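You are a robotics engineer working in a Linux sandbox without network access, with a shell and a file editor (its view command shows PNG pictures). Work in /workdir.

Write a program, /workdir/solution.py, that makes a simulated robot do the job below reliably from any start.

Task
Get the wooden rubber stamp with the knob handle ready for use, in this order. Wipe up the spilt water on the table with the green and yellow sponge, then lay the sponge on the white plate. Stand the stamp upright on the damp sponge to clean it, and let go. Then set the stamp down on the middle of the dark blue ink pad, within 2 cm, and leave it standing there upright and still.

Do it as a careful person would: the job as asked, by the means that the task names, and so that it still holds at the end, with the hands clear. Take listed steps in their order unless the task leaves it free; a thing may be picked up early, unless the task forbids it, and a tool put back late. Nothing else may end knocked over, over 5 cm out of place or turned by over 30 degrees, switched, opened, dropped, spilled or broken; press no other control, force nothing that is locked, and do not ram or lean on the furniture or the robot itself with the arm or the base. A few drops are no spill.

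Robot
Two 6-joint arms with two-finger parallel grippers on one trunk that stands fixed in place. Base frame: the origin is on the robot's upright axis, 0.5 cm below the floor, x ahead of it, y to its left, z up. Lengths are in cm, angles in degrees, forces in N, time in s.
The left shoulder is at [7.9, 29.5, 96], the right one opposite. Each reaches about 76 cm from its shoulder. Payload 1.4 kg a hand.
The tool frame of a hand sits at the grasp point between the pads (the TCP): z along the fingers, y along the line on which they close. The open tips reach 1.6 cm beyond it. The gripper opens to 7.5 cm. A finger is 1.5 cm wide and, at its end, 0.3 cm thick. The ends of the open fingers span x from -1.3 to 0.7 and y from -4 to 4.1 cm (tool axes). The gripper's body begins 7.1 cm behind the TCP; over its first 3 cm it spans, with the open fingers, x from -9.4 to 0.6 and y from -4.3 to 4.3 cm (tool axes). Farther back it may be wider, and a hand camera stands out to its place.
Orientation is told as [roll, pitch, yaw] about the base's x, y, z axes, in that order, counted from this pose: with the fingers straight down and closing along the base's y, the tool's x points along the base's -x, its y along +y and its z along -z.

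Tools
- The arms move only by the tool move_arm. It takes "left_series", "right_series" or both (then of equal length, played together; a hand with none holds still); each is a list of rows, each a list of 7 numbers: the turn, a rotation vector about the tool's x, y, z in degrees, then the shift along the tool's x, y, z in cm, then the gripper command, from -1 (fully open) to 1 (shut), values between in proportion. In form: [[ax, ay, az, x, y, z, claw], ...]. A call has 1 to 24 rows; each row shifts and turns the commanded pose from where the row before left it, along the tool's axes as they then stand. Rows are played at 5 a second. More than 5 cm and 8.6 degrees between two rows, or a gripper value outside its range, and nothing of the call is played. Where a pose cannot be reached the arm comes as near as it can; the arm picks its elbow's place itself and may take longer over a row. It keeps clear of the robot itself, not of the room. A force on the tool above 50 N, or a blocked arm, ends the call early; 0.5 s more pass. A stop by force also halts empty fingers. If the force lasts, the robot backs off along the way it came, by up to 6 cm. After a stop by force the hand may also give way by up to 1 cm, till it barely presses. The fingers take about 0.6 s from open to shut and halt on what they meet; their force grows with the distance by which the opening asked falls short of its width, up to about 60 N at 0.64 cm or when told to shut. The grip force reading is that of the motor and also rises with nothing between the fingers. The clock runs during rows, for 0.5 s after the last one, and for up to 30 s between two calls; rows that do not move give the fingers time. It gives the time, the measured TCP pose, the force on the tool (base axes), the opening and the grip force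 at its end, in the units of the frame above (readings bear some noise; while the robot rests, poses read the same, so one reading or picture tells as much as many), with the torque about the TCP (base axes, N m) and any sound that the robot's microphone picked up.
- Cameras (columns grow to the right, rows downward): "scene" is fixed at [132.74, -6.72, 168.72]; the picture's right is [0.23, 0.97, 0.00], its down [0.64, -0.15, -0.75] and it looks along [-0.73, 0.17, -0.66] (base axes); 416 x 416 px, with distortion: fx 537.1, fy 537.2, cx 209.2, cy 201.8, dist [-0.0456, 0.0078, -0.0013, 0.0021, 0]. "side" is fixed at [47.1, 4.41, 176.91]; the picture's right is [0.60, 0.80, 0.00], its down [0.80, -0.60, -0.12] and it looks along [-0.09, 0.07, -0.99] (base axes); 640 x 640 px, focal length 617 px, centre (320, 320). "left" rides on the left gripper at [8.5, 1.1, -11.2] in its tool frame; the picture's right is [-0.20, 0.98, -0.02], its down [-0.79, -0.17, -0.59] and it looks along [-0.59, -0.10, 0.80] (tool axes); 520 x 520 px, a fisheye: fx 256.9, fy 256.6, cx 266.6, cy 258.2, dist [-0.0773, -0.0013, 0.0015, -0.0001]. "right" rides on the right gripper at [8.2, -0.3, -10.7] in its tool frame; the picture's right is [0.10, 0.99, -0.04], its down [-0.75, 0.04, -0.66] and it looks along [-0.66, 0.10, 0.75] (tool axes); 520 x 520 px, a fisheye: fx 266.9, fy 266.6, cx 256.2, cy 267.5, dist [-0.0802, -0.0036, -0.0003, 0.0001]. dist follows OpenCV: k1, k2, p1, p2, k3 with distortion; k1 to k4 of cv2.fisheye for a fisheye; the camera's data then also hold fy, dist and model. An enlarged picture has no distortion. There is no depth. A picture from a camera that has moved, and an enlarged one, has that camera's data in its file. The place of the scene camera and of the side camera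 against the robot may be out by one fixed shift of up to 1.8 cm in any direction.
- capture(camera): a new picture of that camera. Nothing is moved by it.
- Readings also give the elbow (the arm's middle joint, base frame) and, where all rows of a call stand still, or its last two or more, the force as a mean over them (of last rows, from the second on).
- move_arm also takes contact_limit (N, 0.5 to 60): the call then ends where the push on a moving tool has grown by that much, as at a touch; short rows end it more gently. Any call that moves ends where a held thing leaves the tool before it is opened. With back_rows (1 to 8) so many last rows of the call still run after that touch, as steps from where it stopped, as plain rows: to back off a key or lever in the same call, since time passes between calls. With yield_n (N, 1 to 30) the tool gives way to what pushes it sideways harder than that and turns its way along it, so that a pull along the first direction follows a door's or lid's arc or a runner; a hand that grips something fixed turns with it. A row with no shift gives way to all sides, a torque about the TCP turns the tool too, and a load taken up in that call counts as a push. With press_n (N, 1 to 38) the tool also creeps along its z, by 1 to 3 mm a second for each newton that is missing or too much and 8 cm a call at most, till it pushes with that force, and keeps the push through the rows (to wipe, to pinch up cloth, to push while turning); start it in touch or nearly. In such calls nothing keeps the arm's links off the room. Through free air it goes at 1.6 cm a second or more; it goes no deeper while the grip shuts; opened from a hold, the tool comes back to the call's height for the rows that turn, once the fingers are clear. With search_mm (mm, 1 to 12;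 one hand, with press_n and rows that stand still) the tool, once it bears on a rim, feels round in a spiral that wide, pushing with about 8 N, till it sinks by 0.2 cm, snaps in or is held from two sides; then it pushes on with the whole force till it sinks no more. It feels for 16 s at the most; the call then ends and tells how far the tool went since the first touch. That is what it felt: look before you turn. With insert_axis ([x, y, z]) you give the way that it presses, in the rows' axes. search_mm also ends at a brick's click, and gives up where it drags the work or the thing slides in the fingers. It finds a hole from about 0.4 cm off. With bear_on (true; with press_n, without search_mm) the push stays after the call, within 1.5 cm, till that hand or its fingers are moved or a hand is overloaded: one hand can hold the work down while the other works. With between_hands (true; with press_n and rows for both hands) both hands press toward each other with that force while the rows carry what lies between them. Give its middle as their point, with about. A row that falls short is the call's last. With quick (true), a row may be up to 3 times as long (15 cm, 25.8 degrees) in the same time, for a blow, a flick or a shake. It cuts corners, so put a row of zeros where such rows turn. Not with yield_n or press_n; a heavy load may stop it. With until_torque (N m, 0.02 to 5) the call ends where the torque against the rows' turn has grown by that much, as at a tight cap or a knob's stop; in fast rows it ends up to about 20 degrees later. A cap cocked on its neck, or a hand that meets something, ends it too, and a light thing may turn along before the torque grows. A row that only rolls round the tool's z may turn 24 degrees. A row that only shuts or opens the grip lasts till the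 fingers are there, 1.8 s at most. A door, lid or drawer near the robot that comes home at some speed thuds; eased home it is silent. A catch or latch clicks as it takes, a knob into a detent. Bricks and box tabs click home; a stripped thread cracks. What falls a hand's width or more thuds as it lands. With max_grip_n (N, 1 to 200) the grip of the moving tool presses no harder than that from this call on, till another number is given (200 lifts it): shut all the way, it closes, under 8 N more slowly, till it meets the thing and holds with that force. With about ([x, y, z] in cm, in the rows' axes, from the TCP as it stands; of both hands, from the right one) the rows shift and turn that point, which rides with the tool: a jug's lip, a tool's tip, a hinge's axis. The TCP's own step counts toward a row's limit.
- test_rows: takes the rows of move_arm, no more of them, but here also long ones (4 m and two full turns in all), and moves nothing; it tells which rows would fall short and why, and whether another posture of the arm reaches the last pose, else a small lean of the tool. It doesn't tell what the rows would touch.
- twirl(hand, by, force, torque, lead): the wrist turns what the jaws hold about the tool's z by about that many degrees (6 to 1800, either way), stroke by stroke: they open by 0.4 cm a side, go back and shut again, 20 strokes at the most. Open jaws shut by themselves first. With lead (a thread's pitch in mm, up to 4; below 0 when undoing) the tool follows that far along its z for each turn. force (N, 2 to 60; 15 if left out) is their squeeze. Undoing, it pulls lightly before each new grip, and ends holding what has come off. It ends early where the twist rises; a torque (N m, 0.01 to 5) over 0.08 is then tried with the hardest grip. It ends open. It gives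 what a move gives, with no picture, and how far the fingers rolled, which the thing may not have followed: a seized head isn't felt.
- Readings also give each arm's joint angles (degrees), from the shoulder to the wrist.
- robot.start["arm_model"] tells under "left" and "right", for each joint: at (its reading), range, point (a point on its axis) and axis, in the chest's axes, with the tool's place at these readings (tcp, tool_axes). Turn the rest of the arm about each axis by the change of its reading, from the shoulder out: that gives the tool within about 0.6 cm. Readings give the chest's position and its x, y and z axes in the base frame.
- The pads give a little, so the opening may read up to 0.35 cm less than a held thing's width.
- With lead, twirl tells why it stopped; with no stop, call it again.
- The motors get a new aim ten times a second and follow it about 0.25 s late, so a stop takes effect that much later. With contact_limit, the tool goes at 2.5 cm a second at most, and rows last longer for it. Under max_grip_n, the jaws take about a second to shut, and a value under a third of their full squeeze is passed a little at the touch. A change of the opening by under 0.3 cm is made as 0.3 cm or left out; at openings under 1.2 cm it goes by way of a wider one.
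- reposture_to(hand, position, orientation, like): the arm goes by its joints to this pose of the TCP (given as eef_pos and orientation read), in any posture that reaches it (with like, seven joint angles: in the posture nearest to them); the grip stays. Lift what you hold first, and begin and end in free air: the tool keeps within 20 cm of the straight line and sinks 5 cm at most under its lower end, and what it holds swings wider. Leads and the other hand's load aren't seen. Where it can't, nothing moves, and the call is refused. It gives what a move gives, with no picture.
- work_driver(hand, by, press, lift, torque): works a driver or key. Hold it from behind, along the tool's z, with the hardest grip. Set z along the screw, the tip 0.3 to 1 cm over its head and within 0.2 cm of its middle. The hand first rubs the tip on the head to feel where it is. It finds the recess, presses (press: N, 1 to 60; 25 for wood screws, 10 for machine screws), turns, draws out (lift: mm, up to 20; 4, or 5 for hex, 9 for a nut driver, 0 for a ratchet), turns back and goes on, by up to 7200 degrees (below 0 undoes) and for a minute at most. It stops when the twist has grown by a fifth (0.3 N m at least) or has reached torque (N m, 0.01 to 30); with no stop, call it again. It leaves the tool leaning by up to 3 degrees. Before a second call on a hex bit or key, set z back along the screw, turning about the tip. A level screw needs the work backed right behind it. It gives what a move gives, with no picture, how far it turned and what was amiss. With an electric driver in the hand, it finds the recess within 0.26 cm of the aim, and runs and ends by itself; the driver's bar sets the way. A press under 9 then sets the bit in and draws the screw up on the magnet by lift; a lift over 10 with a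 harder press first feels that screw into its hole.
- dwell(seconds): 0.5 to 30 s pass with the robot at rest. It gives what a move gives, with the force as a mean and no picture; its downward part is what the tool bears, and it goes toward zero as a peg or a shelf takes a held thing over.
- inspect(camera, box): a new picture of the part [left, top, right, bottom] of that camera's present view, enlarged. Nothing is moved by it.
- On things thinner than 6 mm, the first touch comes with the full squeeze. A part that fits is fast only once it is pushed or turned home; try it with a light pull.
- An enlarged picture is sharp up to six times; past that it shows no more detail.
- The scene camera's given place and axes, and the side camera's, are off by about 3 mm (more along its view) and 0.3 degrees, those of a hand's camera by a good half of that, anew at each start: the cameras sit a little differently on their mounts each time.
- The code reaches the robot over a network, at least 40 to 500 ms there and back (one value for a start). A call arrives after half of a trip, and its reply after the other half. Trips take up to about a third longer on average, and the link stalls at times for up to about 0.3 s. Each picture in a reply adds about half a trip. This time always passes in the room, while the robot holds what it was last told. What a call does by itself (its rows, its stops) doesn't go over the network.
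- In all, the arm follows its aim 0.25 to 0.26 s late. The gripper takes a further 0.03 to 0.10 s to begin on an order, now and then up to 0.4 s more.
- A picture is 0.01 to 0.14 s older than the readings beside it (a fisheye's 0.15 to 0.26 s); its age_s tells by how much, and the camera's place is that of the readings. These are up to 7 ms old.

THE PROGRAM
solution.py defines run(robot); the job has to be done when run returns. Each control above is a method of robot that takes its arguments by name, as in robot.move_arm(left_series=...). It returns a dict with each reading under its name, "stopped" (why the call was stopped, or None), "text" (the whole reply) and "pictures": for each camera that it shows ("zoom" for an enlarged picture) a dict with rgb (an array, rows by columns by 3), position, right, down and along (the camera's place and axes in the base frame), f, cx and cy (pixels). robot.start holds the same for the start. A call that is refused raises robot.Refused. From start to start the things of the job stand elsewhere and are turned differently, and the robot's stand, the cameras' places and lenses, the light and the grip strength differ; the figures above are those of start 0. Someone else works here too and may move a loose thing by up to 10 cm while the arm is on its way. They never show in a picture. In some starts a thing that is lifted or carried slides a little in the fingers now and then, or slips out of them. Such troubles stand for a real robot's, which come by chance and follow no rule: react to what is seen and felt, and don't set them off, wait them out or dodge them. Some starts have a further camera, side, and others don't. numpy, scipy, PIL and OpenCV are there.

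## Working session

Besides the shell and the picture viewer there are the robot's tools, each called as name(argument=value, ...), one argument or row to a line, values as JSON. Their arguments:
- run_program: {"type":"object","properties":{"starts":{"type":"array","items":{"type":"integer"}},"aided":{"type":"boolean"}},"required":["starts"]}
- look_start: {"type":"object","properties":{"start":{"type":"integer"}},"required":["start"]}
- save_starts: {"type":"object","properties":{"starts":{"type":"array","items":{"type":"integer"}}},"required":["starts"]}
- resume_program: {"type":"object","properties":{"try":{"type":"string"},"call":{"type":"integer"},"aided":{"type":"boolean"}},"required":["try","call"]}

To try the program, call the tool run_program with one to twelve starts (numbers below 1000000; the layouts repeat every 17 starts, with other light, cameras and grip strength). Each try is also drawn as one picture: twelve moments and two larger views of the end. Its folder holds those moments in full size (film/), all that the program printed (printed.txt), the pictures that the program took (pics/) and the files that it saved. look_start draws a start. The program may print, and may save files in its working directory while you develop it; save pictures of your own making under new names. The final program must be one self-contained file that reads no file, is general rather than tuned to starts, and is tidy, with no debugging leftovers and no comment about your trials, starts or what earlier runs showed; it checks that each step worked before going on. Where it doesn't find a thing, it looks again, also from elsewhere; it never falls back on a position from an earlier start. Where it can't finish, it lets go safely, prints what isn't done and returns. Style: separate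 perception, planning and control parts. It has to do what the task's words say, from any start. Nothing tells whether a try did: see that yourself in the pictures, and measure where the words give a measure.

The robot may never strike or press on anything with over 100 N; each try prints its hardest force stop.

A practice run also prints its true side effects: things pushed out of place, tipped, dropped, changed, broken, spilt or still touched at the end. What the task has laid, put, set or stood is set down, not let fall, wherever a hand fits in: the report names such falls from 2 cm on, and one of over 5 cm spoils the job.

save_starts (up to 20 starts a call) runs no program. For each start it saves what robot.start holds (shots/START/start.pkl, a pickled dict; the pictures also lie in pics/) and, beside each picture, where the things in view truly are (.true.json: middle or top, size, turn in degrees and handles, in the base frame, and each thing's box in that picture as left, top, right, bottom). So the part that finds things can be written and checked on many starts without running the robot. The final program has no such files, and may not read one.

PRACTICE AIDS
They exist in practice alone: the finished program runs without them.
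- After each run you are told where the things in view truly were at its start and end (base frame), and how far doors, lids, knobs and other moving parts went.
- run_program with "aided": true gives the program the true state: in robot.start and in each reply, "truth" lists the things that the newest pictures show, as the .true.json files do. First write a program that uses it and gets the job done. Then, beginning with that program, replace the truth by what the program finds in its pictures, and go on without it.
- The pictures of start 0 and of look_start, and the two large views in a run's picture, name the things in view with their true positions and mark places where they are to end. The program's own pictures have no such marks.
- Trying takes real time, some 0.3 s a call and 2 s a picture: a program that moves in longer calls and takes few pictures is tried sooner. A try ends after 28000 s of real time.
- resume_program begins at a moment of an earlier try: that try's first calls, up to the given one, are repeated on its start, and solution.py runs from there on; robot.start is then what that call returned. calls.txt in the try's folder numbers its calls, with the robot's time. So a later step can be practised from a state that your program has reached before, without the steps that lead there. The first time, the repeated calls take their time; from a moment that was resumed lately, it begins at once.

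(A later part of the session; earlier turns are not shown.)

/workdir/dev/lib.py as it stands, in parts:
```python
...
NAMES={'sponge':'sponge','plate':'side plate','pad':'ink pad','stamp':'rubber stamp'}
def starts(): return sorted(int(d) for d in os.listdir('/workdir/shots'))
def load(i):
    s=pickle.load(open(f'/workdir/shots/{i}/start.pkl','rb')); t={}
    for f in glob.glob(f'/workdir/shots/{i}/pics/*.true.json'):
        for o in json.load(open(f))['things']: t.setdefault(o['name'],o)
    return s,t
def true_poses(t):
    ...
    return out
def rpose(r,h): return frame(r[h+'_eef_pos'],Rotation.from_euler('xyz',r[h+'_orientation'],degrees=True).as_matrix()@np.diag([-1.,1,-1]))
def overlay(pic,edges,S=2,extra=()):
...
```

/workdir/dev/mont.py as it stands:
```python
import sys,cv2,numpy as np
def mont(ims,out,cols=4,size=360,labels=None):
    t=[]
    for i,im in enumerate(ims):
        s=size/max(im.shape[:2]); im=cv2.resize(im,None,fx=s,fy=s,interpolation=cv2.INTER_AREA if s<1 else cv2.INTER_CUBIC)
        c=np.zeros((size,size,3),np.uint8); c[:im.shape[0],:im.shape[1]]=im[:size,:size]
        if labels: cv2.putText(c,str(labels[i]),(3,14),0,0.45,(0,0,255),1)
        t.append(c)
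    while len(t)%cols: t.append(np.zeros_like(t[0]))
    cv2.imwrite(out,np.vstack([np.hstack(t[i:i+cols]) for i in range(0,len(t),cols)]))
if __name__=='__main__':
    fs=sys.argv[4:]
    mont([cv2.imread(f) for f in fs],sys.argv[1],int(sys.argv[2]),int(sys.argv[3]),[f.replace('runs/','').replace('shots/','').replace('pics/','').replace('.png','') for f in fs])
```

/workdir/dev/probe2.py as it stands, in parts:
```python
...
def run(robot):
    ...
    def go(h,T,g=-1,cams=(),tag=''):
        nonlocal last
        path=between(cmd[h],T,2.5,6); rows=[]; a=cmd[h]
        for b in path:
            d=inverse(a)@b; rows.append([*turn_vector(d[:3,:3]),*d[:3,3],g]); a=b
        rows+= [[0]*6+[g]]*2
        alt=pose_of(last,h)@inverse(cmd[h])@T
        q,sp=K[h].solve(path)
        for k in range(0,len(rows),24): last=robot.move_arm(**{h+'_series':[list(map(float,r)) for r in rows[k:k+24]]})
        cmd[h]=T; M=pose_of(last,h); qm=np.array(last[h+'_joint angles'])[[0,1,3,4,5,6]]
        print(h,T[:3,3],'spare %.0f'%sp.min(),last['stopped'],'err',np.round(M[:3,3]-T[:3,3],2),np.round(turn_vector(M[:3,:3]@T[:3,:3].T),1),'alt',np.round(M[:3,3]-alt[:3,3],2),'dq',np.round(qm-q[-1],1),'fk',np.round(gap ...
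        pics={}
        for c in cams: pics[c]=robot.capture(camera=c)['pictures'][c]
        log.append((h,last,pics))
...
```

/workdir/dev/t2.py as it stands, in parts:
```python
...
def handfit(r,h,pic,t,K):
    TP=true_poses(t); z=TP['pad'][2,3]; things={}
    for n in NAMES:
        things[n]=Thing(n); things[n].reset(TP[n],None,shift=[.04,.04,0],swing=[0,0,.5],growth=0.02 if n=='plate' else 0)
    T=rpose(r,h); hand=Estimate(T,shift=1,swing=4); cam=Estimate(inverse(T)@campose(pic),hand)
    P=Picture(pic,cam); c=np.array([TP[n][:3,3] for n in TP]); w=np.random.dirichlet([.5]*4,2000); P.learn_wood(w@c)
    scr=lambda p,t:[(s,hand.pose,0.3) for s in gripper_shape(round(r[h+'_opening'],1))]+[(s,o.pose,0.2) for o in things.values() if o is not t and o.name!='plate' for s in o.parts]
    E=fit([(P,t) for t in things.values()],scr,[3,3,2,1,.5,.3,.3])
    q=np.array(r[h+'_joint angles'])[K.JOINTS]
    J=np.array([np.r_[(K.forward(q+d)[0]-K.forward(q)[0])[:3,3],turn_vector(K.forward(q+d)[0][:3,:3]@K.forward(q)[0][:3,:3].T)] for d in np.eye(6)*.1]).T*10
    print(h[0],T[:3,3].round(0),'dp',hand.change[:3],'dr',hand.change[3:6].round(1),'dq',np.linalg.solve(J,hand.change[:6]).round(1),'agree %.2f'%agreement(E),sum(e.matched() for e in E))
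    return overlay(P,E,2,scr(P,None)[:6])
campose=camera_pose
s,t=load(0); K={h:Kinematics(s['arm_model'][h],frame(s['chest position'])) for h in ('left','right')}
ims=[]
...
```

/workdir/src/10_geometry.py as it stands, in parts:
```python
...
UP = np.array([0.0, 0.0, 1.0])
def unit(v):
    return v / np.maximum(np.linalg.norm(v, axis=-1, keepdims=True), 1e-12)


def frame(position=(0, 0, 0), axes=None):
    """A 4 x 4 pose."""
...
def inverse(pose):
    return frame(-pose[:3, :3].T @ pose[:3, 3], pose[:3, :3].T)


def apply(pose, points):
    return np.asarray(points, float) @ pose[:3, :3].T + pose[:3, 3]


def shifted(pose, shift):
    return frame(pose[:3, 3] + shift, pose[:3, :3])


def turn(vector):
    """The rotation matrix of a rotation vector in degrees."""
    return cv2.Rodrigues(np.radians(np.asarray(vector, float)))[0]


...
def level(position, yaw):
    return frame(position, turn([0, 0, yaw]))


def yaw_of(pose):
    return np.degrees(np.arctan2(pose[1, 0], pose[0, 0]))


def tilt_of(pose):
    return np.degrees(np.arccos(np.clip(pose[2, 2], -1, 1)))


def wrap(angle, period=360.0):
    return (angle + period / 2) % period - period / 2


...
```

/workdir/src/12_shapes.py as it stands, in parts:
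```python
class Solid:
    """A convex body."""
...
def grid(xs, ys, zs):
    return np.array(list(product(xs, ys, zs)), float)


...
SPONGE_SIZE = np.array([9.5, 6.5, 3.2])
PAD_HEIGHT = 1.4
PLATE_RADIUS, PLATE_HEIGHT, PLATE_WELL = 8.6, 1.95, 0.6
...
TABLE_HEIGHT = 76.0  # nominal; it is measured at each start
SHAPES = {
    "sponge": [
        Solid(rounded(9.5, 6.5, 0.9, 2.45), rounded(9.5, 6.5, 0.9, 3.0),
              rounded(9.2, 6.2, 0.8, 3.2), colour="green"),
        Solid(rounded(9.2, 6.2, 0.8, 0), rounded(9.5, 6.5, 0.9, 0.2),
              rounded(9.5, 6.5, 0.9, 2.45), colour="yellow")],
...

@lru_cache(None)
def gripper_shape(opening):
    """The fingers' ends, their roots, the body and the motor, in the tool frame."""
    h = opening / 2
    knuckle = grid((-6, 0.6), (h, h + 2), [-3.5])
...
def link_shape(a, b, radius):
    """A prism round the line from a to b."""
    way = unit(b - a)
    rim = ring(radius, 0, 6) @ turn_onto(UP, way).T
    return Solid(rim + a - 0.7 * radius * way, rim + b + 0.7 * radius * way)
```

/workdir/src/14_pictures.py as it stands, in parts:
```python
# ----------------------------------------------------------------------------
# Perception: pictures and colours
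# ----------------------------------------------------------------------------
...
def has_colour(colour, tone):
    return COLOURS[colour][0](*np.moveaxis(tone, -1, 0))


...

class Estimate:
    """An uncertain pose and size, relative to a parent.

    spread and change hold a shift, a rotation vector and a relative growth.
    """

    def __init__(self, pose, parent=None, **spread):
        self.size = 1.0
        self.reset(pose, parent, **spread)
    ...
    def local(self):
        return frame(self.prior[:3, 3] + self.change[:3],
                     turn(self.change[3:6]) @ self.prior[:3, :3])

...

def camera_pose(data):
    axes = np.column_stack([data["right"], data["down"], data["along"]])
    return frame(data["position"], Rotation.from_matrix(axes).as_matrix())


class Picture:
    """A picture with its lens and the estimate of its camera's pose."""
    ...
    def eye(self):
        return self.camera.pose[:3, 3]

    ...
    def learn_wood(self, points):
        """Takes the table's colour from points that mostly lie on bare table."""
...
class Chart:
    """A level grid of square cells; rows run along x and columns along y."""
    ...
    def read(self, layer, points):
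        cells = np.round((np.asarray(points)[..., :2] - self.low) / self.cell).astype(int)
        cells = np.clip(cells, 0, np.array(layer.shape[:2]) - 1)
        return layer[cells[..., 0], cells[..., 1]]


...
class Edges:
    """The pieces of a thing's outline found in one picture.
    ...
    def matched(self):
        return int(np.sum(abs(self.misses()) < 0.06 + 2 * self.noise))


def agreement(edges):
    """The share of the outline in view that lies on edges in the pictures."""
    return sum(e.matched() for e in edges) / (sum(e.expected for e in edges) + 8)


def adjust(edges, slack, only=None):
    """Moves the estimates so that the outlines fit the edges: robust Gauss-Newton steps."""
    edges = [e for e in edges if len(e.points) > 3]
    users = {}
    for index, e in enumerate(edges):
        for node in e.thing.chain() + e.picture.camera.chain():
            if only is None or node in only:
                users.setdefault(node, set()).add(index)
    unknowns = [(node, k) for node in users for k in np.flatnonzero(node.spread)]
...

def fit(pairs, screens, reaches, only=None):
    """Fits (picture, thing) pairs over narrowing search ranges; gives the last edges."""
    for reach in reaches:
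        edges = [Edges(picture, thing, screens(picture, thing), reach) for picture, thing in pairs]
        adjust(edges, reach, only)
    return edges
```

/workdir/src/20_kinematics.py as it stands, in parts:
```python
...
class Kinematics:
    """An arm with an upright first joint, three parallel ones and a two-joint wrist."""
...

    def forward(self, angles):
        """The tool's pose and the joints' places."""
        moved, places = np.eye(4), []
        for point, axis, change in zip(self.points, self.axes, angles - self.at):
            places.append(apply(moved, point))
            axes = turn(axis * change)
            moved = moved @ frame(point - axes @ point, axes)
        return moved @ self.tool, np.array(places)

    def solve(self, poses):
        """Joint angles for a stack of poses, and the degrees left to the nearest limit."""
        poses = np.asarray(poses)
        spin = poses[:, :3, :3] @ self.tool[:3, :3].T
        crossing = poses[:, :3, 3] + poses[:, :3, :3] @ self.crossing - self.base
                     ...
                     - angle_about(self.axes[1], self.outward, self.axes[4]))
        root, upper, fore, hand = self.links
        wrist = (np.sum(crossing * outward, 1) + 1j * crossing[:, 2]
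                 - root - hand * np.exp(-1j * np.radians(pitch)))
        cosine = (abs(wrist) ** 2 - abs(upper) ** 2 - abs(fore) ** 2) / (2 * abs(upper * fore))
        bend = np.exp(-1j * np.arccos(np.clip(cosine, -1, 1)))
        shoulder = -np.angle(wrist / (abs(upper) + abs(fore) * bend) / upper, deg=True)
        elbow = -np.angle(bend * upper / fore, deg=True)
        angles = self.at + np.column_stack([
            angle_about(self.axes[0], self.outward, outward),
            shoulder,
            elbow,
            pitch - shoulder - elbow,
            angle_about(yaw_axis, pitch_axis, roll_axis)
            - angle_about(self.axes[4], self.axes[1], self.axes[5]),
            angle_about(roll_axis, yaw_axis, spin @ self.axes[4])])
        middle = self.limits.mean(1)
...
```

View /workdir/pics/m.png

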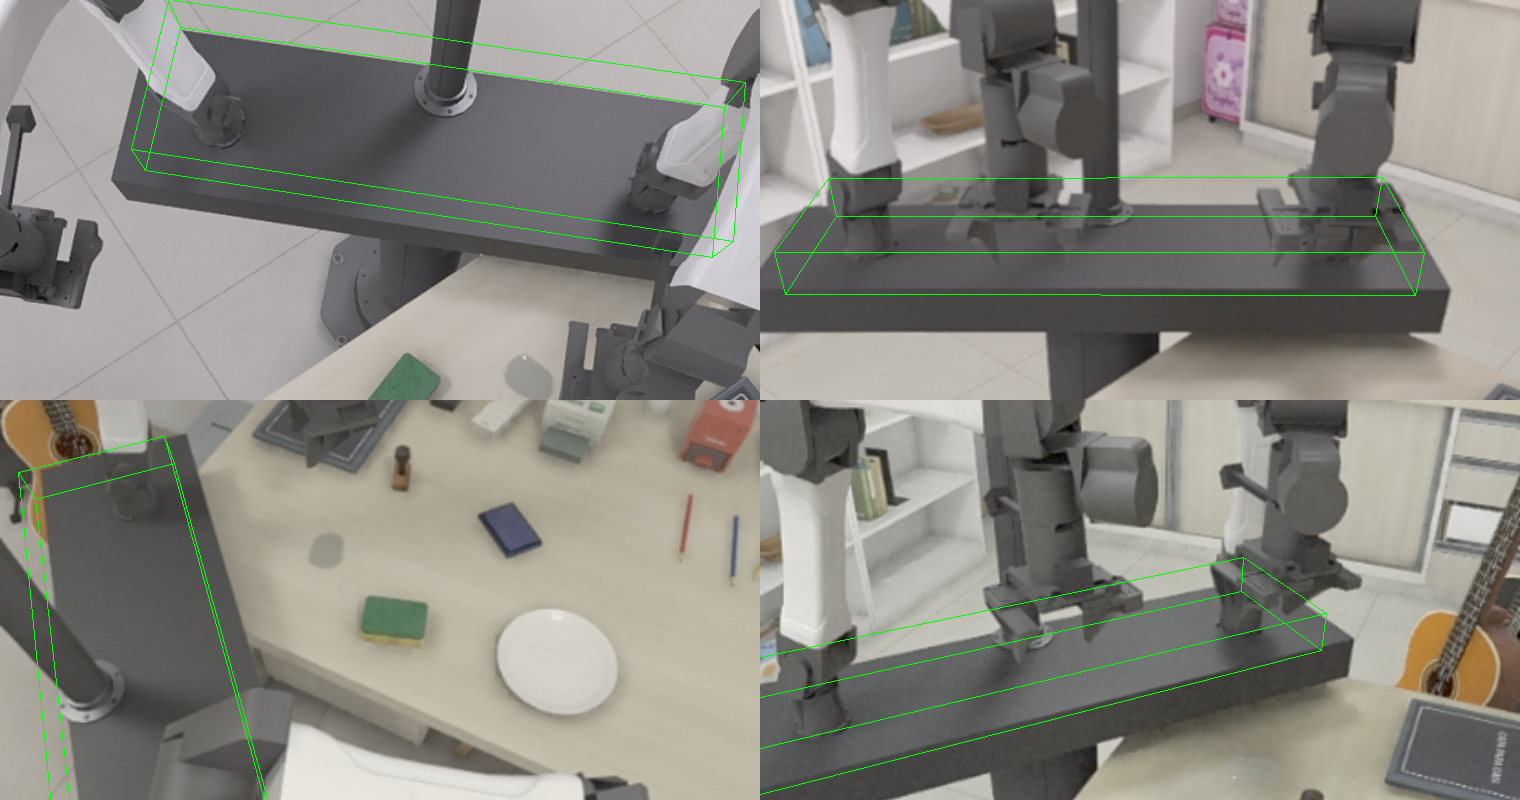

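View /workdir/pics/m2.png

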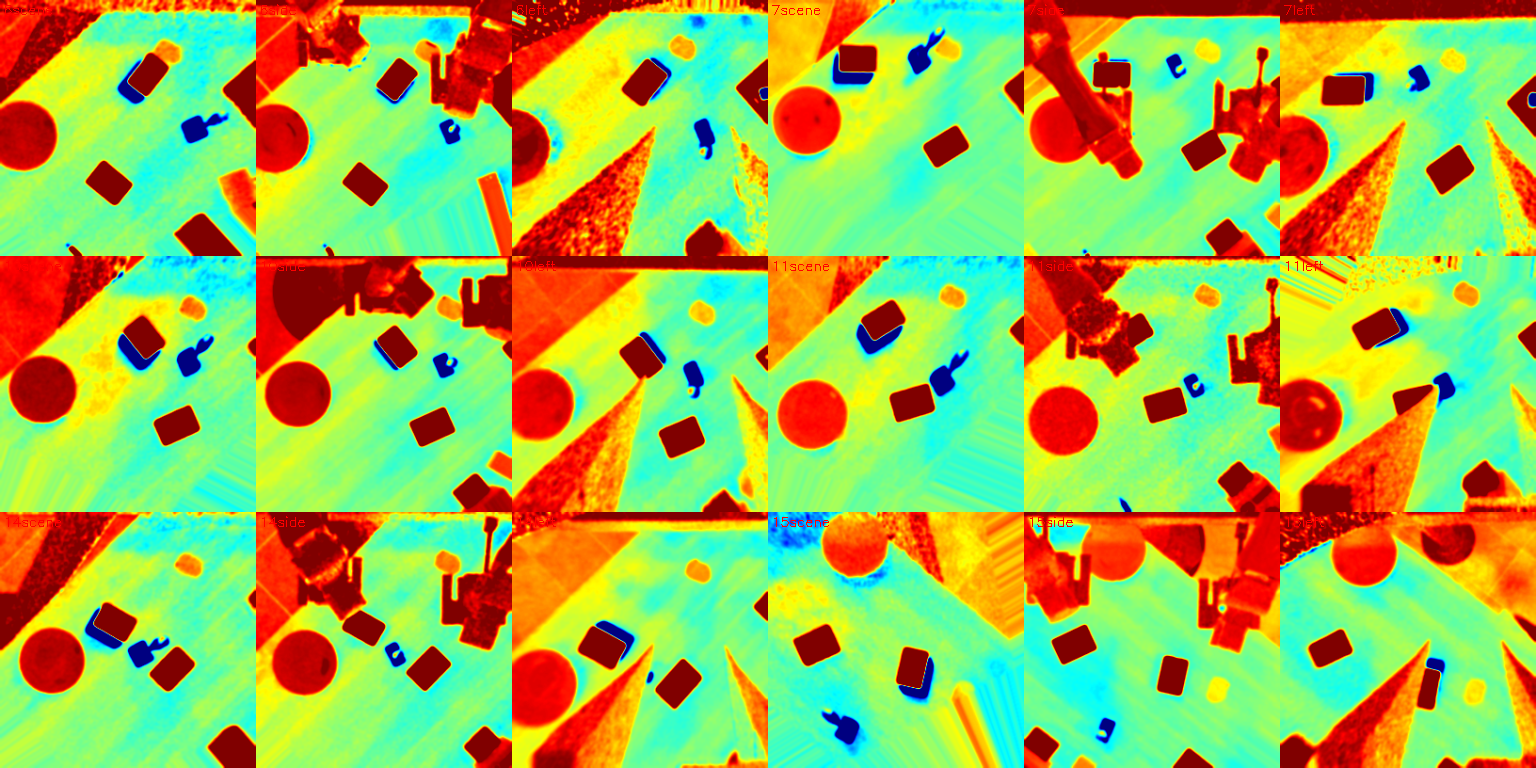

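```bash
cd /workdir; python3 - <<'EOF'
p='src/14_pictures.py'; s=open(p).read()
a=s.index("class Estimate:"); b=s.index("def camera_pose")
s=s[:a]+'''def doubt(shift=0, swing=0, growth=0, lever=(0, 0, 0)):
    """Columns of likely changes: shift, rotation vector and relative growth.

    The swing is about a pivot from which the origin lies at lever.
    """
    columns = np.diag(np.r_[np.ones(3) * shift, np.ones(3) * swing, growth])
    columns[:3, 3:6] = np.cross(np.radians(columns[3:6, 3:6]), lever).T
    return columns[:, columns.any(0)]


class Estimate:
    """An uncertain pose and size, in the base frame or relative to a parent."""

    def __init__(self, pose, spread=doubt(), parent=None):
        self.scale = 1.0
        self.reset(pose, spread, parent)

    def reset(self, pose, spread=doubt(), parent=None):
        self.prior, self.size, self.spread, self.parent = pose, self.scale, spread, parent
        self.local = pose
        self.drift = np.zeros(spread.shape[1])
        self.variance = np.eye(len(self.drift))

    def nudge(self, step):
        self.drift = self.drift + step
        change = self.spread @ self.drift
        self.local = frame(self.prior[:3, 3] + change[:3], turn(change[3:6]) @ self.prior[:3, :3])
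        self.scale = self.size * (1 + change[6])

    @property
    def pose(self):
        return self.parent.pose @ self.local if self.parent else self.local

    @property
    def place(self):
        return self.pose[:3, 3]

    def chain(self):
        return [self] + (self.parent.chain() if self.parent else [])


class Thing(Estimate):
    """One of the job's things. known: it has been found; seen: the last look confirmed it."""

    def __init__(self, name):
        super().__init__(np.eye(4))
        self.name, self.parts = name, SHAPES[name]
        self.points = np.vstack([part.points for part in self.parts])
        self.known = self.seen = False


'''+s[b:]
s=s.replace("return self.camera.pose[:3, 3]","return self.camera.place")
a=s.index("def adjust("); b=s.index("def fit(")
s=s[:a]+'''def adjust(edges, nodes, slack):
    """Moves the nodes so that the outlines fit the edges: a robust Gauss-Newton step."""
    edges = [e for e in edges if len(e.points) > 3]
    if not edges or not nodes:
        return
    misses = [e.misses() for e in edges]
    slopes = []
    for node in nodes:
        moves = [node in e.thing.chain() + e.picture.camera.chain() for e in edges]
        for step in 1e-3 * np.eye(len(node.drift)):
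            node.nudge(step)
            slopes.append(np.concatenate([1e3 * (e.misses() - old) if moved else 0 * old
                                          for e, old, moved in zip(edges, misses, moves)]))
            node.nudge(-step)
    slopes, misses = np.array(slopes), np.concatenate(misses)
    noise = np.concatenate([np.full(len(e.points), e.noise) for e in edges])
    drift = np.concatenate([node.drift for node in nodes])
    step = np.zeros(len(drift))
    for width in (slack, slack / 2, slack / 4, slack / 8):
        outlying = (misses + step @ slopes) / (1.5 * noise + width)
        weighted = slopes / ((2 * noise) ** 2 * (1 + outlying ** 2))
        variance = np.linalg.inv(weighted @ slopes.T + np.eye(len(step)))
        step = -variance @ (weighted @ misses + drift)
    first = 0
    for node in nodes:
        own = slice(first, first + len(node.drift))
        node.nudge(step[own])
        node.variance, first = variance[own, own], own.stop


'''
open(p,'w').write(s)
p='src/12_shapes.py'; s=open(p).read()
s=s.replace('''

@lru_cache(None)
def gripper_shape''','''
# The ways in which a thing can lie, as a turn from its proper stance, which comes first.
STANCES = {
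    "sponge": [(0, 0, 0), (180, 0, 0), (90, 0, 0), (-90, 0, 0)],
    "plate": [(0, 0, 0)],
    "pad": [(0, 0, 0)],
    "stamp": [(0, 0, 0), (90, 0, 0), (-90, 0, 0), (0, 100, 0), (0, -100, 0)],
}

SHELF = np.array([[-10, -43, 79.5], [15, 43, 85.0]])  # the robot's plate that carries the arms
TRUNK = [Solid(grid(*SHELF.T)), Solid(grid((-9, -2), (-3.5, 3.5), (85, 150)))]


@lru_cache(None)
def gripper_shape''')
open(p,'w').write(s)
p='src/20_kinematics.py'; s=open(p).read()
s=s.replace('''    def forward(self, angles):
        """The tool's pose and the joints' places."""
        moved, places = np.eye(4), []
        for point, axis, change in zip(self.points, self.axes, angles - self.at):
            places.append(apply(moved, point))
            axes = turn(axis * change)
            moved = moved @ frame(point - axes @ point, axes)
        return moved @ self.tool, np.array(places)

    def solve(self, poses):
        """Joint angles for a stack of poses, and the degrees left to the nearest limit."""
        poses = np.asarray(poses)
''','''    def forward(self, angles):
        """The tool's pose, and the joints' places and axes."""
        moved, places, axes = np.eye(4), [], []
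        for point, axis, change in zip(self.points, self.axes, angles - self.at):
            places.append(apply(moved, point))
            axes.append(moved[:3, :3] @ axis)
            spin = turn(axis * change)
            moved = moved @ frame(point - spin @ point, spin)
        return moved @ self.tool, np.array(places), np.array(axes)

    def solve(self, poses, offsets):
        """Joint readings for a stack of poses, and the degrees left to the nearest limit."""
''').replace("angles = self.at + np.column_stack","angles = self.at - offsets + np.column_stack")
open('src/13_kinematics.py','w').write(s)
import os; os.remove(p)
EOF
cat > src/16_world.py <<'EOF'
# ----------------------------------------------------------------------------
# Perception: the arms, the things and the table
# ----------------------------------------------------------------------------

SIDES = ("left", "right")
FINGERS_DOWN = np.diag([-1.0, 1.0, -1.0])
ZONE = Chart((10, -65), (95, 65), 0.5)

# For each thing: its telling colour, that colour's height, and a radius that the colour
# fills and one that it stays within.
MARKS = {"plate": ("white", 1.9, 8.3, 9.5), "pad": ("navy", 1.0, 4.7, 6.5),
         "sponge": ("green", 3.0, 4.4, 6.2), "stamp": ("brown", 1.6, 2.4, 4.5)}


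class Arm:
    """What is known of an arm. Its readings are off by joint offsets and a shift of its base;
    both are learnt from the hand camera."""

    FIRST_DOUBT = np.array([1.0, 1.5, 1.5, 2.5, 2.5, 2.5, 1.0, 1.0, 1.0])
    FRESH_DOUBT = np.array([0.1, 0.15, 0.2, 0.35, 0.35, 0.35, 0.08, 0.08, 0.1])

    def __init__(self, side, start):
        self.side = side
        chest = frame(start["chest position"], np.transpose(start["chest axes"]))
        self.kinematics = Kinematics(start["arm_model"][side], chest)
        self.error = np.zeros(9)
        self.hand = Estimate(np.eye(4))
        self.take_readings(start)
        mount = inverse(self.read_pose) @ camera_pose(start["pictures"][side])
        self.camera = Estimate(mount, parent=self.hand)
        self.housing = apply(mount, grid((-1.2, 1.2), (-1.2, 1.2), (-2.3, 0)))
        # At the start the TCP is within about a centimetre of its reading.
        variance, slopes = np.diag(self.FIRST_DOUBT ** 2), self._slopes()[:3]
        gain = variance @ slopes.T @ np.linalg.inv(slopes @ variance @ slopes.T + np.eye(3))
        self.variance = variance - gain @ slopes @ variance

    def take_readings(self, reply):
        def own(name):
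            return np.array(reply[f"{self.side}_{name}"], float)

        axes = Rotation.from_euler("xyz", own("orientation"), degrees=True).as_matrix()
        self.read_pose = frame(own("eef_pos"), axes @ FINGERS_DOWN)
        self.angles = own("joint angles")[Kinematics.JOINTS]
        self.opening = float(own("opening"))
        self.force = own("mean force" if f"{self.side}_mean force" in reply else "force")
        self.hand.reset(self.pose_at(self.angles))

    def pose_at(self, angles):
        return shifted(self.kinematics.forward(angles + self.error[:6])[0], self.error[6:])

    def solve(self, poses):
        """Joint readings that bring the hand to these true poses, and the degrees to spare."""
        return self.kinematics.solve(frame(-self.error[6:]) @ np.asarray(poses), self.error[:6])

    def spine(self, angles):
        """Points along the arm, from its foot to the wrist's outer motor."""
        _, places, axes = self.kinematics.forward(angles + self.error[:6])
        crossing = places[5] + axes[5] * ((places[4] - places[5]) @ axes[5])
        motor = crossing + 6 * unit(places[4] - crossing)
        return np.vstack([places[0] - 5 * UP, places[1:4], crossing, motor]) + self.error[6:]

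    def screens(self, angles, with_camera=True):
        pose, spine = self.pose_at(angles), self.spine(angles)
        screens = [(link_shape(a, b, 4.8), np.eye(4), 0.3) for a, b in zip(spine, spine[1:])]
        if with_camera:
            stalk = Solid(self.housing, grid([-2], (-0.5, 0.5), (-12.5, -11.5)))
            screens += [(solid, pose, 0.6) for solid in self.gripper() + [stalk]]
        return screens

    def gripper(self):
        return gripper_shape(round(max(self.opening, 0), 1))

    def _slopes(self):
        """How the hand's place and turn change with each error."""
        pose, places, axes = self.kinematics.forward(self.angles + self.error[:6])
        return np.block([[np.radians(np.cross(axes, pose[:3, 3] - places)).T, np.eye(3)],
                         [axes.T, np.zeros((3, 3))]])

    def loosen(self):
        self.variance = self.variance + np.diag(self.FRESH_DOUBT ** 2)
        slopes = self._slopes()
        spread = np.linalg.cholesky(slopes @ self.variance @ slopes.T)
        self.hand.reset(self.pose_at(self.angles), np.vstack([spread, np.zeros(6)]))

    def learn(self):
        gain = self.variance @ self._slopes().T @ np.linalg.inv(self.hand.spread[:6]).T
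        self.error = self.error + gain @ self.hand.drift
        self.variance = self.variance - gain @ (np.eye(6) - self.hand.variance) @ gain.T
        self.hand.reset(self.pose_at(self.angles))

    @property
    def calibrated(self):
        slopes = self._slopes()[3:]
        return np.trace(slopes @ self.variance @ slopes.T) < 2.0


class World:
    """Where everything is, kept up to date from pictures."""

    def __init__(self, start):
        self.arms = {side: Arm(side, start) for side in SIDES}
        self.cameras = {name: self.arms[name].camera if name in SIDES
                        else Estimate(camera_pose(data))
                        for name, data in start["pictures"].items()}
        self.fixed = [name for name in self.cameras if name not in SIDES]
        self.things = {name: Thing(name) for name in MARKS}
        self.table = TABLE_HEIGHT
        self.bare = np.linalg.norm(ZONE.places - (50, 0), axis=-1) < 25
        self.clutter = np.full(self.bare.shape, 99.0)
        self.cover = {}

    def picture(self, name, data, wood=None):
        picture = Picture(data, self.cameras[name], wood)
        if wood is None:
            picture.learn_wood(ZONE.points(self.table)[self.bare][::3])
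        return picture

    def standing(self):
        return [t for t in self.things.values() if t.known and t.parent is None]

    def robot_screens(self, picture):
        if picture not in self.cover:
            self.cover[picture] = [(solid, np.eye(4), 1.0) for solid in TRUNK] + [
                screen for arm in self.arms.values()
                for screen in arm.screens(arm.angles, arm.camera is not picture.camera)]
        return self.cover[picture] + [
            (solid, arm.hand.pose, 0.3) for arm in self.arms.values()
            if arm.camera is picture.camera for solid in arm.gripper()]

    def screens(self, picture, thing=None, margin=0.25):
        """What may hide the thing, or the table, in this picture."""
        others = [t for t in self.things.values()
                  if t.known and t is not thing and (thing is None or t.name != "plate")]
        if thing is not None and thing.name == "stamp":
            others = [t for t in others if apply(t.pose, t.points)[:, 2].max() > thing.place[2] + 1]
        return self.robot_screens(picture) + [(part, t.pose, margin)
                                              for t in others for part in t.parts]

    def fit(self, pictures, things, nodes, reaches):
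        """Adjusts the nodes over narrowing search ranges; gives the last edges."""
        for reach in reaches:
            edges = [Edges(p, t, self.screens(p, t), reach) for p in pictures for t in things]
            adjust(edges, nodes, reach)
        return edges

    def top(self, name):
        """The middle of the surface on which a thing of this name bears others."""
        height = {"plate": PLATE_WELL, "pad": PAD_HEIGHT, "sponge": SPONGE_SIZE[2]}[name]
        thing = self.things[name]
        middle = apply(thing.pose, UP * height / 2)
        return middle + UP * height / 2

    def ground(self, name, point):
        """The height of what lies under a thing of this name at that point."""
        height = self.table
        for other in self.standing():
            if list(MARKS).index(other.name) < list(MARKS).index(name) and name != "pad":
                x, y, _ = abs(apply(inverse(other.pose), [*point[:2], other.place[2]]))
                half = other.points.max(0)
                if np.hypot(x, y) < half[0] if other.name == "plate" else (
                        x < half[0] and y < half[1]):
                    height = max(height, self.top(other.name)[2])
        return height

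    def stand(self, thing, pose):
        """Takes the thing to be resting at about this pose."""
        lowest = apply(pose, thing.points)[:, 2].min()
        if thing.name in ("plate", "pad") or (tilt_of(pose) < 4 and lowest < self.table + 0.35):
            thing.reset(level([*pose[:2, 3], self.table], yaw_of(pose)),
                        doubt((1, 1, 0), (0, 0, 0 if thing.name == "plate" else 15),
                              0 if thing.known else 0.02))
        else:
            lean = 2 if thing.name == "sponge" else 8
            thing.reset(pose, doubt((1, 1, 0.3), (lean, lean, 15)))

    def hold(self, thing, arm, local):
        """Takes the thing to be in the hand at about this pose."""
        swing = (2, 8, 2) if thing.name == "sponge" else (6, 12, 6)
        thing.reset(local, doubt((0.5, 0.15, 0.5), swing, lever=local[:3, 3]), arm.hand)

    def sightings(self, name, picture):
        """Up to three points at which the picture shows the thing's colour in the right size."""
        colour, height, inner, outer = MARKS[name]
        tones, covered = ZONE.tones(picture, self.table + height)
        mask = has_colour(colour, tones)
        if name == "sponge":
            mask |= has_colour("yellow", tones)
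        if name == "stamp":
            mask &= tones[..., 2] < -0.13
        span = np.arange(-outer - 1.5, outer + 1.6, ZONE.cell)
        radius = np.hypot(*np.meshgrid(span, span))
        core, rim = radius < inner, (radius > outer) & (radius < outer + 1.5)
        score = cv2.filter2D(np.float32(mask & covered), -1, core / core.sum() - rim / rim.sum())
        points = ZONE.points(self.table + height)
        for _ in range(3):
            best = np.unravel_index(score.argmax(), score.shape)
            if score[best] < 0.25:
                return
            yield points[best]
            score[np.linalg.norm(points - points[best], axis=-1) < outer] = 0

    def guesses(self, thing, picture, stances):
        """Resting poses of the thing that would explain the sightings in a picture."""
        levels = {self.table} | {self.top(t.name)[2] for t in self.standing() if t.name != "stamp"}
        mark = thing.parts[0].points.mean(0)
        for sighting in self.sightings(thing.name, picture):
            ray = sighting - picture.eye
            for height in levels:
                point = sighting + ray * (height - self.table) / ray[2]
                if abs(self.ground(thing.name, point) - height) > 0.01:
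                    continue
                for stance, yaw in product(stances, range(0, 180, 180 if thing.name == "plate" else 30)):
                    axes = turn([0, 0, yaw]) @ turn(stance)
                    lowest = (thing.points @ axes[2]).min()
                    yield frame([*(point - axes @ mark)[:2], height - lowest], axes)

    def search(self, thing, pictures):
        """Looks for the thing all over the table; tells whether it was found."""
        former, size = thing.pose, thing.scale
        trials = []
        for stances, picture in product((STANCES[thing.name][:1], STANCES[thing.name][1:]), pictures):
            rough = []
            for guess in self.guesses(thing, picture, stances):
                thing.scale = size
                self.stand(thing, guess)
                edges = self.fit([picture], [thing], [thing], (1.6, 1.0, 0.5))
                rough.append((agreement(edges) * edges[0].matched(), thing.pose))
            for _, pose in sorted(rough, key=lambda trial: -trial[0])[:3]:
                thing.scale = size
                self.stand(thing, pose)
                edges = self.fit(pictures, [thing], [thing], (1.0, 0.5, 0.3))
                if confirmed(edges):
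                    trials.append((agreement(edges), thing.pose, thing.scale))
            if any(trial[0] > 0.75 for trial in trials):
                break
        _, pose, thing.scale = max(trials, key=lambda trial: trial[0], default=(0, former, size))
        thing.known = thing.known or bool(trials)
        self.stand(thing, pose)
        return bool(trials)

    def follow(self, thing, pictures):
        """Finds a standing thing again: near its last place, or else anywhere."""
        former = thing.pose
        if thing.known:
            self.stand(thing, former)
            edges = self.fit(pictures, [thing], [thing], (0.8, 0.4, 0.3))
            if confirmed(edges) and agreement(edges) > 0.65:
                return
            if not confirmed(edges):
                self.stand(thing, former)
        self.search(thing, pictures)

    def follow_held(self, thing, arm, pictures):
        """Finds how a held thing sits in the fingers, between which it may slide and swing."""
        former, trials = thing.local, []
        for swing in (0, 15, -15, 30, -30, 50, -50, 70, -70, 90, -90):
            self.hold(thing, arm, frame(axes=turn([0, swing, 0])) @ former)
            edges = self.fit(pictures, [thing], [thing], (1.2, 0.8, 0.5, 0.3))
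            if confirmed(edges):
                trials.append((agreement(edges), thing.local))
                if agreement(edges) > (0.7 if thing.name == "stamp" else 0.5):
                    break
        self.hold(thing, arm, max(trials, key=lambda trial: trial[0], default=(0, former))[1])

    def update(self, pictures):
        """Brings the things, and the hands whose pictures are given, up to date."""
        self.cover = {}
        fixed = [p for p in pictures if p.camera.parent is None]
        arms = [arm for arm in self.arms.values() if any(p.camera is arm.camera for p in pictures)]
        loose = [t for t in self.things.values() if t.parent is None]
        for thing in loose:
            self.follow(thing, fixed)
        for arm in arms:
            self.align(arm, [p for p in pictures if p.camera is arm.camera])
        for thing in self.things.values():
            for arm in arms:
                if thing.parent is arm.hand:
                    self.follow_held(thing, arm, pictures)
            if arms and thing in loose:
                self.follow(thing, pictures)
        things = [t for t in self.things.values()
                  if t.known and confirmed(self.fit(pictures, [t], [], (0.3,)))]
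        edges = self.fit(pictures, things, things + [arm.hand for arm in arms], (0.4, 0.3))
        for thing in self.things.values():
            thing.seen = thing in things
        for arm in arms:
            arm.learn()
        return edges

    def align(self, arm, pictures):
        """Finds the hand's true pose from the standing things in its own camera."""
        reaches = (1.0, 0.5, 0.3) if arm.calibrated else (3, 3, 2, 1, 0.5, 0.3)
        arm.loosen()
        edges = self.fit(pictures, self.standing(), [arm.hand], reaches)
        if not any(confirmed([e]) for e in edges):
            arm.hand.reset(arm.hand.prior, arm.hand.spread)

    def calibrate(self, pictures):
        """Settles the table's height, the things' sizes and the fixed cameras' poses."""
        self.cover = {}
        table = Estimate(frame(UP * TABLE_HEIGHT), doubt((0, 0, 1.2)))
        table.nudge((self.table - TABLE_HEIGHT) / 1.2)
        things, cameras = self.standing(), [self.cameras[name] for name in self.fixed]
        for camera in cameras:
            camera.reset(camera.pose, doubt(0.3, 0.2))
        for thing in things:
            size = thing.scale
            growth = 0.04 if thing.name == "plate" else 0.012
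            thing.scale = 1.0
            thing.reset(level([*thing.place[:2], 0], yaw_of(thing.pose)),
                        doubt((2, 2, 0), (0, 0, 10), growth), table)
            thing.nudge([0, 0, 0, (size - 1) / growth])
        edges = self.fit(pictures, things, [table] + cameras + things, (1.5, 1.0, 0.5, 0.3, 0.2))
        self.table = table.place[2]
        for node in cameras + things:
            node.reset(node.pose)
        return edges


EOF
python3 - <<'EOF'
p='/workdir/src/14_pictures.py'; s=open(p).read()
s=s.replace('''def adjust(''','''def confirmed(edges):
    return agreement(edges) > 0.45 and sum(e.matched() for e in edges) >= 25


def adjust(''')
open(p,'w').write(s)
EOF
cat > dev/t5.py <<'EOF'
from lib import *
noside=len(sys.argv)>1 and sys.argv[1]=='n'
for i in ([int(a) for a in sys.argv[2:]] or starts()):
    s,t=load(i); TP=true_poses(t); z=TP['pad'][2,3]; t0=time.time()
    if noside: del s['pictures']['side']
    W=World(s); P={c:W.picture(c,d) for c,d in s['pictures'].items()}
    for th in W.things.values():
        any(W.search(th,[P[c]]) for c in W.fixed)
    miss=[n for n,th in W.things.items() if not th.known]
    t1=time.time()
    W.calibrate([P[c] for c in W.fixed]); E=W.update(list(P.values()))
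    d=np.array([W.things[n].place-TP[n][:3,3] for n in NAMES]); m=np.median(d,0)
    print(i,miss,'shift',m,'res %.2f'%np.abs(d-m).max(),'yaw %.1f'%max(abs(wrap(yaw_of(W.things[n].pose)-yaw_of(TP[n]),180)) for n in ('sponge','pad','stamp')),'sc',np.array([th.scale for th in W.things.values()]),'ag',np.array([agreement([e for e in E if e.thing is th]) for th in W.things.values()]),np.array([agreement([e for e in E if e.picture is P[c]]) for c in SIDES]),''.join(str(int(a.calibrated)) for a in W.arms.values()),'%.1f %.1f'%(t1-t0,time.time()-t1))
EOF
cd dev; python3 t5.py n
```

```text
0 [] shift [-0.46 -0.79 -0.15] res 0.06 yaw 0.9 sc [0.98 1.01 1.   1.  ] ag [0.93 0.93 0.93 0.87] [0.89 0.92] 11 0.5 0.4
1 [] shift [-0.92 -0.08 -0.11] res 0.20 yaw 0.5 sc [1.01 1.   0.99 0.99] ag [0.82 0.88 0.92 0.96] [0.85 0.96] 11 0.5 0.5
2 [] shift [-0.49 -0.92  0.75] res 0.08 yaw 0.5 sc [1.02 1.   1.   0.99] ag [0.83 0.88 0.94 0.96] [0.87 0.91] 11 0.5 0.4
3 [] shift [-0.49 -0.63 -0.53] res 0.17 yaw 1.0 sc [1.01 1.   1.   0.99] ag [0.85 0.89 0.96 0.95] [0.89 0.94] 11 0.4 0.5
4 [] shift [0.77 0.03 0.2 ] res 0.30 yaw 1.2 sc [0.97 1.   0.99 0.99] ag [0.84 0.9  0.95 0.94] [0.81 0.93] 11 0.5 0.4
5 [] shift [-0.65 -1.41  0.35] res 0.14 yaw 0.6 sc [1.03 1.01 1.   0.99] ag [0.91 0.91 0.97 0.95] [0.94 0.92] 11 0.4 0.5
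6 [] shift [ 0.81 -1.13 -0.41] res 0.07 yaw 0.5 sc [1.04 1.01 1.   0.99] ag [0.91 0.9  0.93 0.96] [0.9  0.95] 11 0.4 0.5
7 [] shift [-1.21  0.3  -0.49] res 0.06 yaw 0.6 sc [1.03 1.   1.   0.99] ag [0.88 0.94 0.91 0.96] [0.87 0.97] 11 0.5 0.5
8 [] shift [-0.96 -1.06 -0.44] res 0.15 yaw 0.8 sc [0.97 1.01 1.   0.99] ag [0.96 0.91 0.95 0.95] [0.95 0.94] 11 0.5 0.5
9 [] shift [-0.44  0.79 -0.56] res 0.12 yaw 0.7 sc [1.02 1.   1.   0.99] ag [0.88 0.9  0.95 0.93] [0.79 0.94] 11 0.4 0.5
10 [] shift [-0.78  0.76 -0.18] res 0.06 yaw 0.3 sc [1.   1.01 1.   0.99] ag [0.92 0.94 0.95 0.97] [0.93 0.96] 11 0.5 0.5
11 [] shift [-0.73 -0.27  0.34] res 0.13 yaw 0.2 sc [1.03 1.01 0.99 0.99] ag [0.89 0.92 0.96 0.97] [0.89 0.97] 11 0.5 0.5
12 [] shift [ 0.02 -0.77 -0.29] res 0.16 yaw 0.8 sc [1.   1.01 1.01 0.99] ag [0.84 0.93 0.94 0.97] [0.91 0.95] 11 0.4 0.5
13 [] shift [ 0.97  1.6  -0.38] res 0.14 yaw 0.3 sc [0.98 1.01 1.   0.99] ag [0.94 0.9  0.96 0.96] [0.95 0.92] 11 0.4 0.4
14 [] shift [-0.64  0.1  -0.37] res 0.10 yaw 1.5 sc [0.98 1.   1.   1.  ] ag [0.86 0.94 0.96 0.93] [0.85 0.94] 11 0.4 0.4
15 [] shift [1.26 1.07 0.25] res 0.19 yaw 0.6 sc [0.98 1.   1.   0.99] ag [0.81 0.94 0.94 0.92] [0.91 0.83] 11 0.5 0.4
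16 [] shift [-0.77 -0.88 -0.05] res 0.08 yaw 1.2 sc [1.   1.01 1.   0.99] ag [0.84 0.91 0.96 0.96] [0.88 0.93] 11 0.3 0.5
17 [] shift [-0.5   0.86  0.08] res 0.05 yaw 0.5 sc [0.98 1.01 1.   0.99] ag [0.87 0.67 0.62 0.86] [0.   0.92] 01 0.5 2.3
18 [] shift [0.15 1.11 0.29] res 0.18 yaw 0.6 sc [1.01 1.   1.   0.99] ag [0.89 0.85 0.96 0.95] [0.92 0.84] 11 0.3 0.5
19 [] shift [ 0.62 -0.72  0.  ] res 0.19 yaw 0.5 sc [1.02 1.   1.   0.99] ag [0.84 0.9  0.93 0.96] [0.89 0.93] 11 0.6 0.5
20 [] shift [-0.77 -0.89 -0.43] res 0.07 yaw 0.5 sc [1.   1.   1.01 0.99] ag [0.86 0.9  0.92 0.94] [0.91 0.91] 11 0.5 0.5
21 [] shift [ 0.83 -1.05  0.46] res 0.16 yaw 0.6 sc [0.98 1.   1.   0.99] ag [0.87 0.88 0.96 0.96] [0.83 0.96] 11 0.5 0.4
22 [] shift [ 1.48 -0.8  -0.08] res 0.13 yaw 0.2 sc [1.03 1.   1.   0.99] ag [0.89 0.93 0.95 0.96] [0.92 0.92] 11 0.5 0.5
23 [] shift [ 0.43  0.88 -0.1 ] res 0.19 yaw 0.4 sc [1.04 1.02 1.   0.99] ag [0.9  0.89 0.92 0.96] [0.9  0.94] 11 0.6 0.4
24 [] shift [ 1.36 -0.64  0.08] res 0.12 yaw 0.5 sc [1.02 1.   1.   1.  ] ag [0.9  0.95 0.91 0.96] [0.88 0.97] 11 1.6 2.4
25 [] shift [ 0.05 -1.18 -0.4 ] res 0.11 yaw 0.8 sc [0.97 1.   1.   1.  ] ag [0.95 0.89 0.89 0.96] [0.88 0.96] 11 0.5 0.5
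26 [] shift [-1.4  -0.69  0.47] res 0.19 yaw 0.6 sc [1.03 1.01 1.   0.99] ag [0.8  0.91 0.94 0.96] [0.85 0.93] 11 0.5 0.5
27 [] shift [0.43 0.93 0.12] res 0.10 yaw 0.7 sc [0.99 1.01 1.   0.99] ag [0.91 0.91 0.94 0.95] [0.93 0.95] 11 0.4 0.5
28 [] shift [ 0.59  1.17 -0.05] res 0.09 yaw 0.6 sc [1.04 1.   1.   0.99] ag [0.85 0.9  0.97 0.91] [0.83 0.95] 11 0.3 0.4
29 [] shift [-1.01  0.03 -0.34] res 0.15 yaw 0.5 sc [1.   1.01 1.   0.99] ag [0.94 0.92 0.96 0.93] [0.97 0.95] 11 0.4 0.5
30 [] shift [-0.02  0.98 -0.27] res 0.10 yaw 0.2 sc [0.98 1.01 1.   0.99] ag [0.93 0.92 0.96 0.95] [0.96 0.93] 11 0.5 0.4
31 [] shift [ 0.97  1.   -0.41] res 0.22 yaw 1.2 sc [0.98 1.01 1.   0.99] ag [0.94 0.95 0.95 0.93] [0.94 0.93] 11 0.5 0.4
32 [] shift [-0.93 -1.    0.46] res 0.20 yaw 0.2 sc [0.98 1.01 0.99 0.99] ag [0.88 0.94 0.93 0.94] [0.96 0.89] 11 0.6 0.4
33 [] shift [ 0.98  0.29 -0.46] res 0.17 yaw 1.8 sc [1.   1.   1.   0.99] ag [0.82 0.91 0.96 0.96] [0.85 0.94] 11 0.4 0.4
34 [] shift [ 0.72  0.42 -0.37] res 0.10 yaw 0.3 sc [0.98 1.01 0.99 1.  ] ag [0.92 0.64 0.61 0.93] [0.  0.9] 01 0.5 2.3
35 [] shift [-0.   -1.49  0.71] res 0.20 yaw 0.6 sc [1.02 1.   1.   0.99] ag [0.81 0.9  0.94 0.68] [0.88 0.49] 11 0.5 0.5
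36 [] shift [-0.5   0.48 -0.14] res 0.21 yaw 0.4 sc [1.02 1.   1.   0.98] ag [0.85 0.91 0.93 0.96] [0.9  0.92] 11 0.5 0.4
37 [] shift [ 0.23 -0.51 -0.28] res 0.11 yaw 1.2 sc [1.01 1.01 1.   0.99] ag [0.93 0.92 0.96 0.87] [0.92 0.91] 11 0.5 0.4
38 [] shift [-0.88 -0.21  0.17] res 0.06 yaw 0.8 sc [0.98 1.   1.   0.98] ag [0.84 0.89 0.96 0.96] [0.86 0.92] 11 0.5 0.4
39 [] shift [ 0.01 -1.53 -0.  ] res 0.19 yaw 0.9 sc [1.03 1.   1.   0.99] ag [0.9  0.93 0.96 0.96] [0.93 0.94] 11 0.5 0.5
40 [] shift [-0.19 -1.16 -0.3 ] res 0.16 yaw 0.5 sc [1.04 1.01 1.   0.99] ag [0.96 0.92 0.95 0.97] [0.96 0.96] 11 0.5 0.5
41 [] shift [ 1.    0.2  -0.52] res 0.18 yaw 0.8 sc [1.02 1.01 1.   1.  ] ag [0.9  0.94 0.93 0.94] [0.91 0.96] 11 0.5 0.5
42 [] shift [-0.75 -0.35 -0.4 ] res 0.17 yaw 0.4 sc [0.97 1.01 1.   0.99] ag [0.92 0.91 0.91 0.97] [0.86 0.96] 11 0.5 0.4
43 [] shift [-0.09 -0.78 -0.37] res 0.10 yaw 0.3 sc [1.03 1.   1.   0.99] ag [0.82 0.93 0.95 0.97] [0.89 0.94] 11 0.5 0.4
44 [] shift [ 0.18 -1.29 -0.42] res 0.06 yaw 0.5 sc [1.   1.   1.   0.99] ag [0.9  0.92 0.96 0.97] [0.92 0.96] 11 0.5 0.4
45 [] shift [ 1.5   1.09 -0.21] res 0.22 yaw 0.9 sc [1.04 1.   1.   0.99] ag [0.96 0.91 0.95 0.94] [0.94 0.97] 11 0.5 0.5
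46 [] shift [-0.13 -0.53 -0.38] res 0.17 yaw 0.3 sc [1.01 1.01 1.01 0.99] ag [0.94 0.93 0.96 0.95] [0.96 0.92] 11 0.5 0.4
47 [] shift [-1.15 -0.42  0.06] res 0.06 yaw 0.4 sc [0.98 1.01 1.   0.99] ag [0.93 0.93 0.92 0.96] [0.96 0.92] 11 0.4 0.4
48 [] shift [ 0.59 -0.71  0.05] res 0.13 yaw 0.5 sc [0.99 1.   1.   0.99] ag [0.88 0.94 0.92 0.9 ] [0.85 0.94] 11 0.4 0.4
49 [] shift [2.59 0.36 0.25] res 0.27 yaw 1.1 sc [0.96 1.   0.99 0.99] ag [0.89 0.95 0.96 0.92] [0.95 0.94] 11 0.5 0.4
50 [] shift [-1.13  0.34 -0.29] res 0.14 yaw 1.3 sc [1. 1. 1. 1.] ag [0.87 0.91 0.95 0.96] [0.9  0.93] 11 0.4 0.4
66 [] shift [1.02 1.18 0.08] res 0.20 yaw 0.7 sc [0.97 1.   0.99 0.99] ag [0.83 0.95 0.95 0.91] [0.92 0.86] 11 0.5 0.4
83 [] shift [-1.15 -0.4   0.36] res 0.10 yaw 1.3 sc [0.98 1.01 1.   0.98] ag [0.9  0.95 0.95 0.93] [0.95 0.86] 11 0.5 0.4
500001 [] shift [-1.55 -0.64  0.22] res 0.12 yaw 1.2 sc [0.99 1.   1.   1.  ] ag [0.88 0.93 0.95 0.91] [0.87 0.92] 11 0.5 0.4
500002 [] shift [1.43 0.12 0.66] res 0.39 yaw 1.0 sc [0.98 1.   1.   0.99] ag [0.8  0.89 0.92 0.94] [0.88 0.84] 11 0.5 0.4
500003 [] shift [-0.85 -1.09 -0.5 ] res 0.12 yaw 0.7 sc [1.   1.01 1.   0.99] ag [0.91 0.92 0.96 0.95] [0.97 0.92] 11 0.5 0.4
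900004 [] shift [ 1.76 -0.68 -0.42] res 0.05 yaw 0.7 sc [1.02 1.   1.   1.  ] ag [0.87 0.94 0.89 0.97] [0.83 0.96] 11 0.5 0.4
900005 [] shift [-0.36 -1.26 -0.28] res 0.14 yaw 0.5 sc [0.97 1.01 1.   0.99] ag [0.91 0.88 0.93 0.97] [0.93 0.93] 11 0.4 0.4
900006 [] shift [-0.81 -0.06 -0.44] res 0.08 yaw 0.7 sc [1.03 1.   1.   0.99] ag [0.79 0.88 0.95 0.94] [0.84 0.88] 11 0.5 0.4
900007 [] shift [-0.76  0.71  0.02] res 0.10 yaw 0.4 sc [1.   1.01 1.   0.99] ag [0.94 0.94 0.94 0.96] [0.96 0.95] 11 0.5 0.4
```

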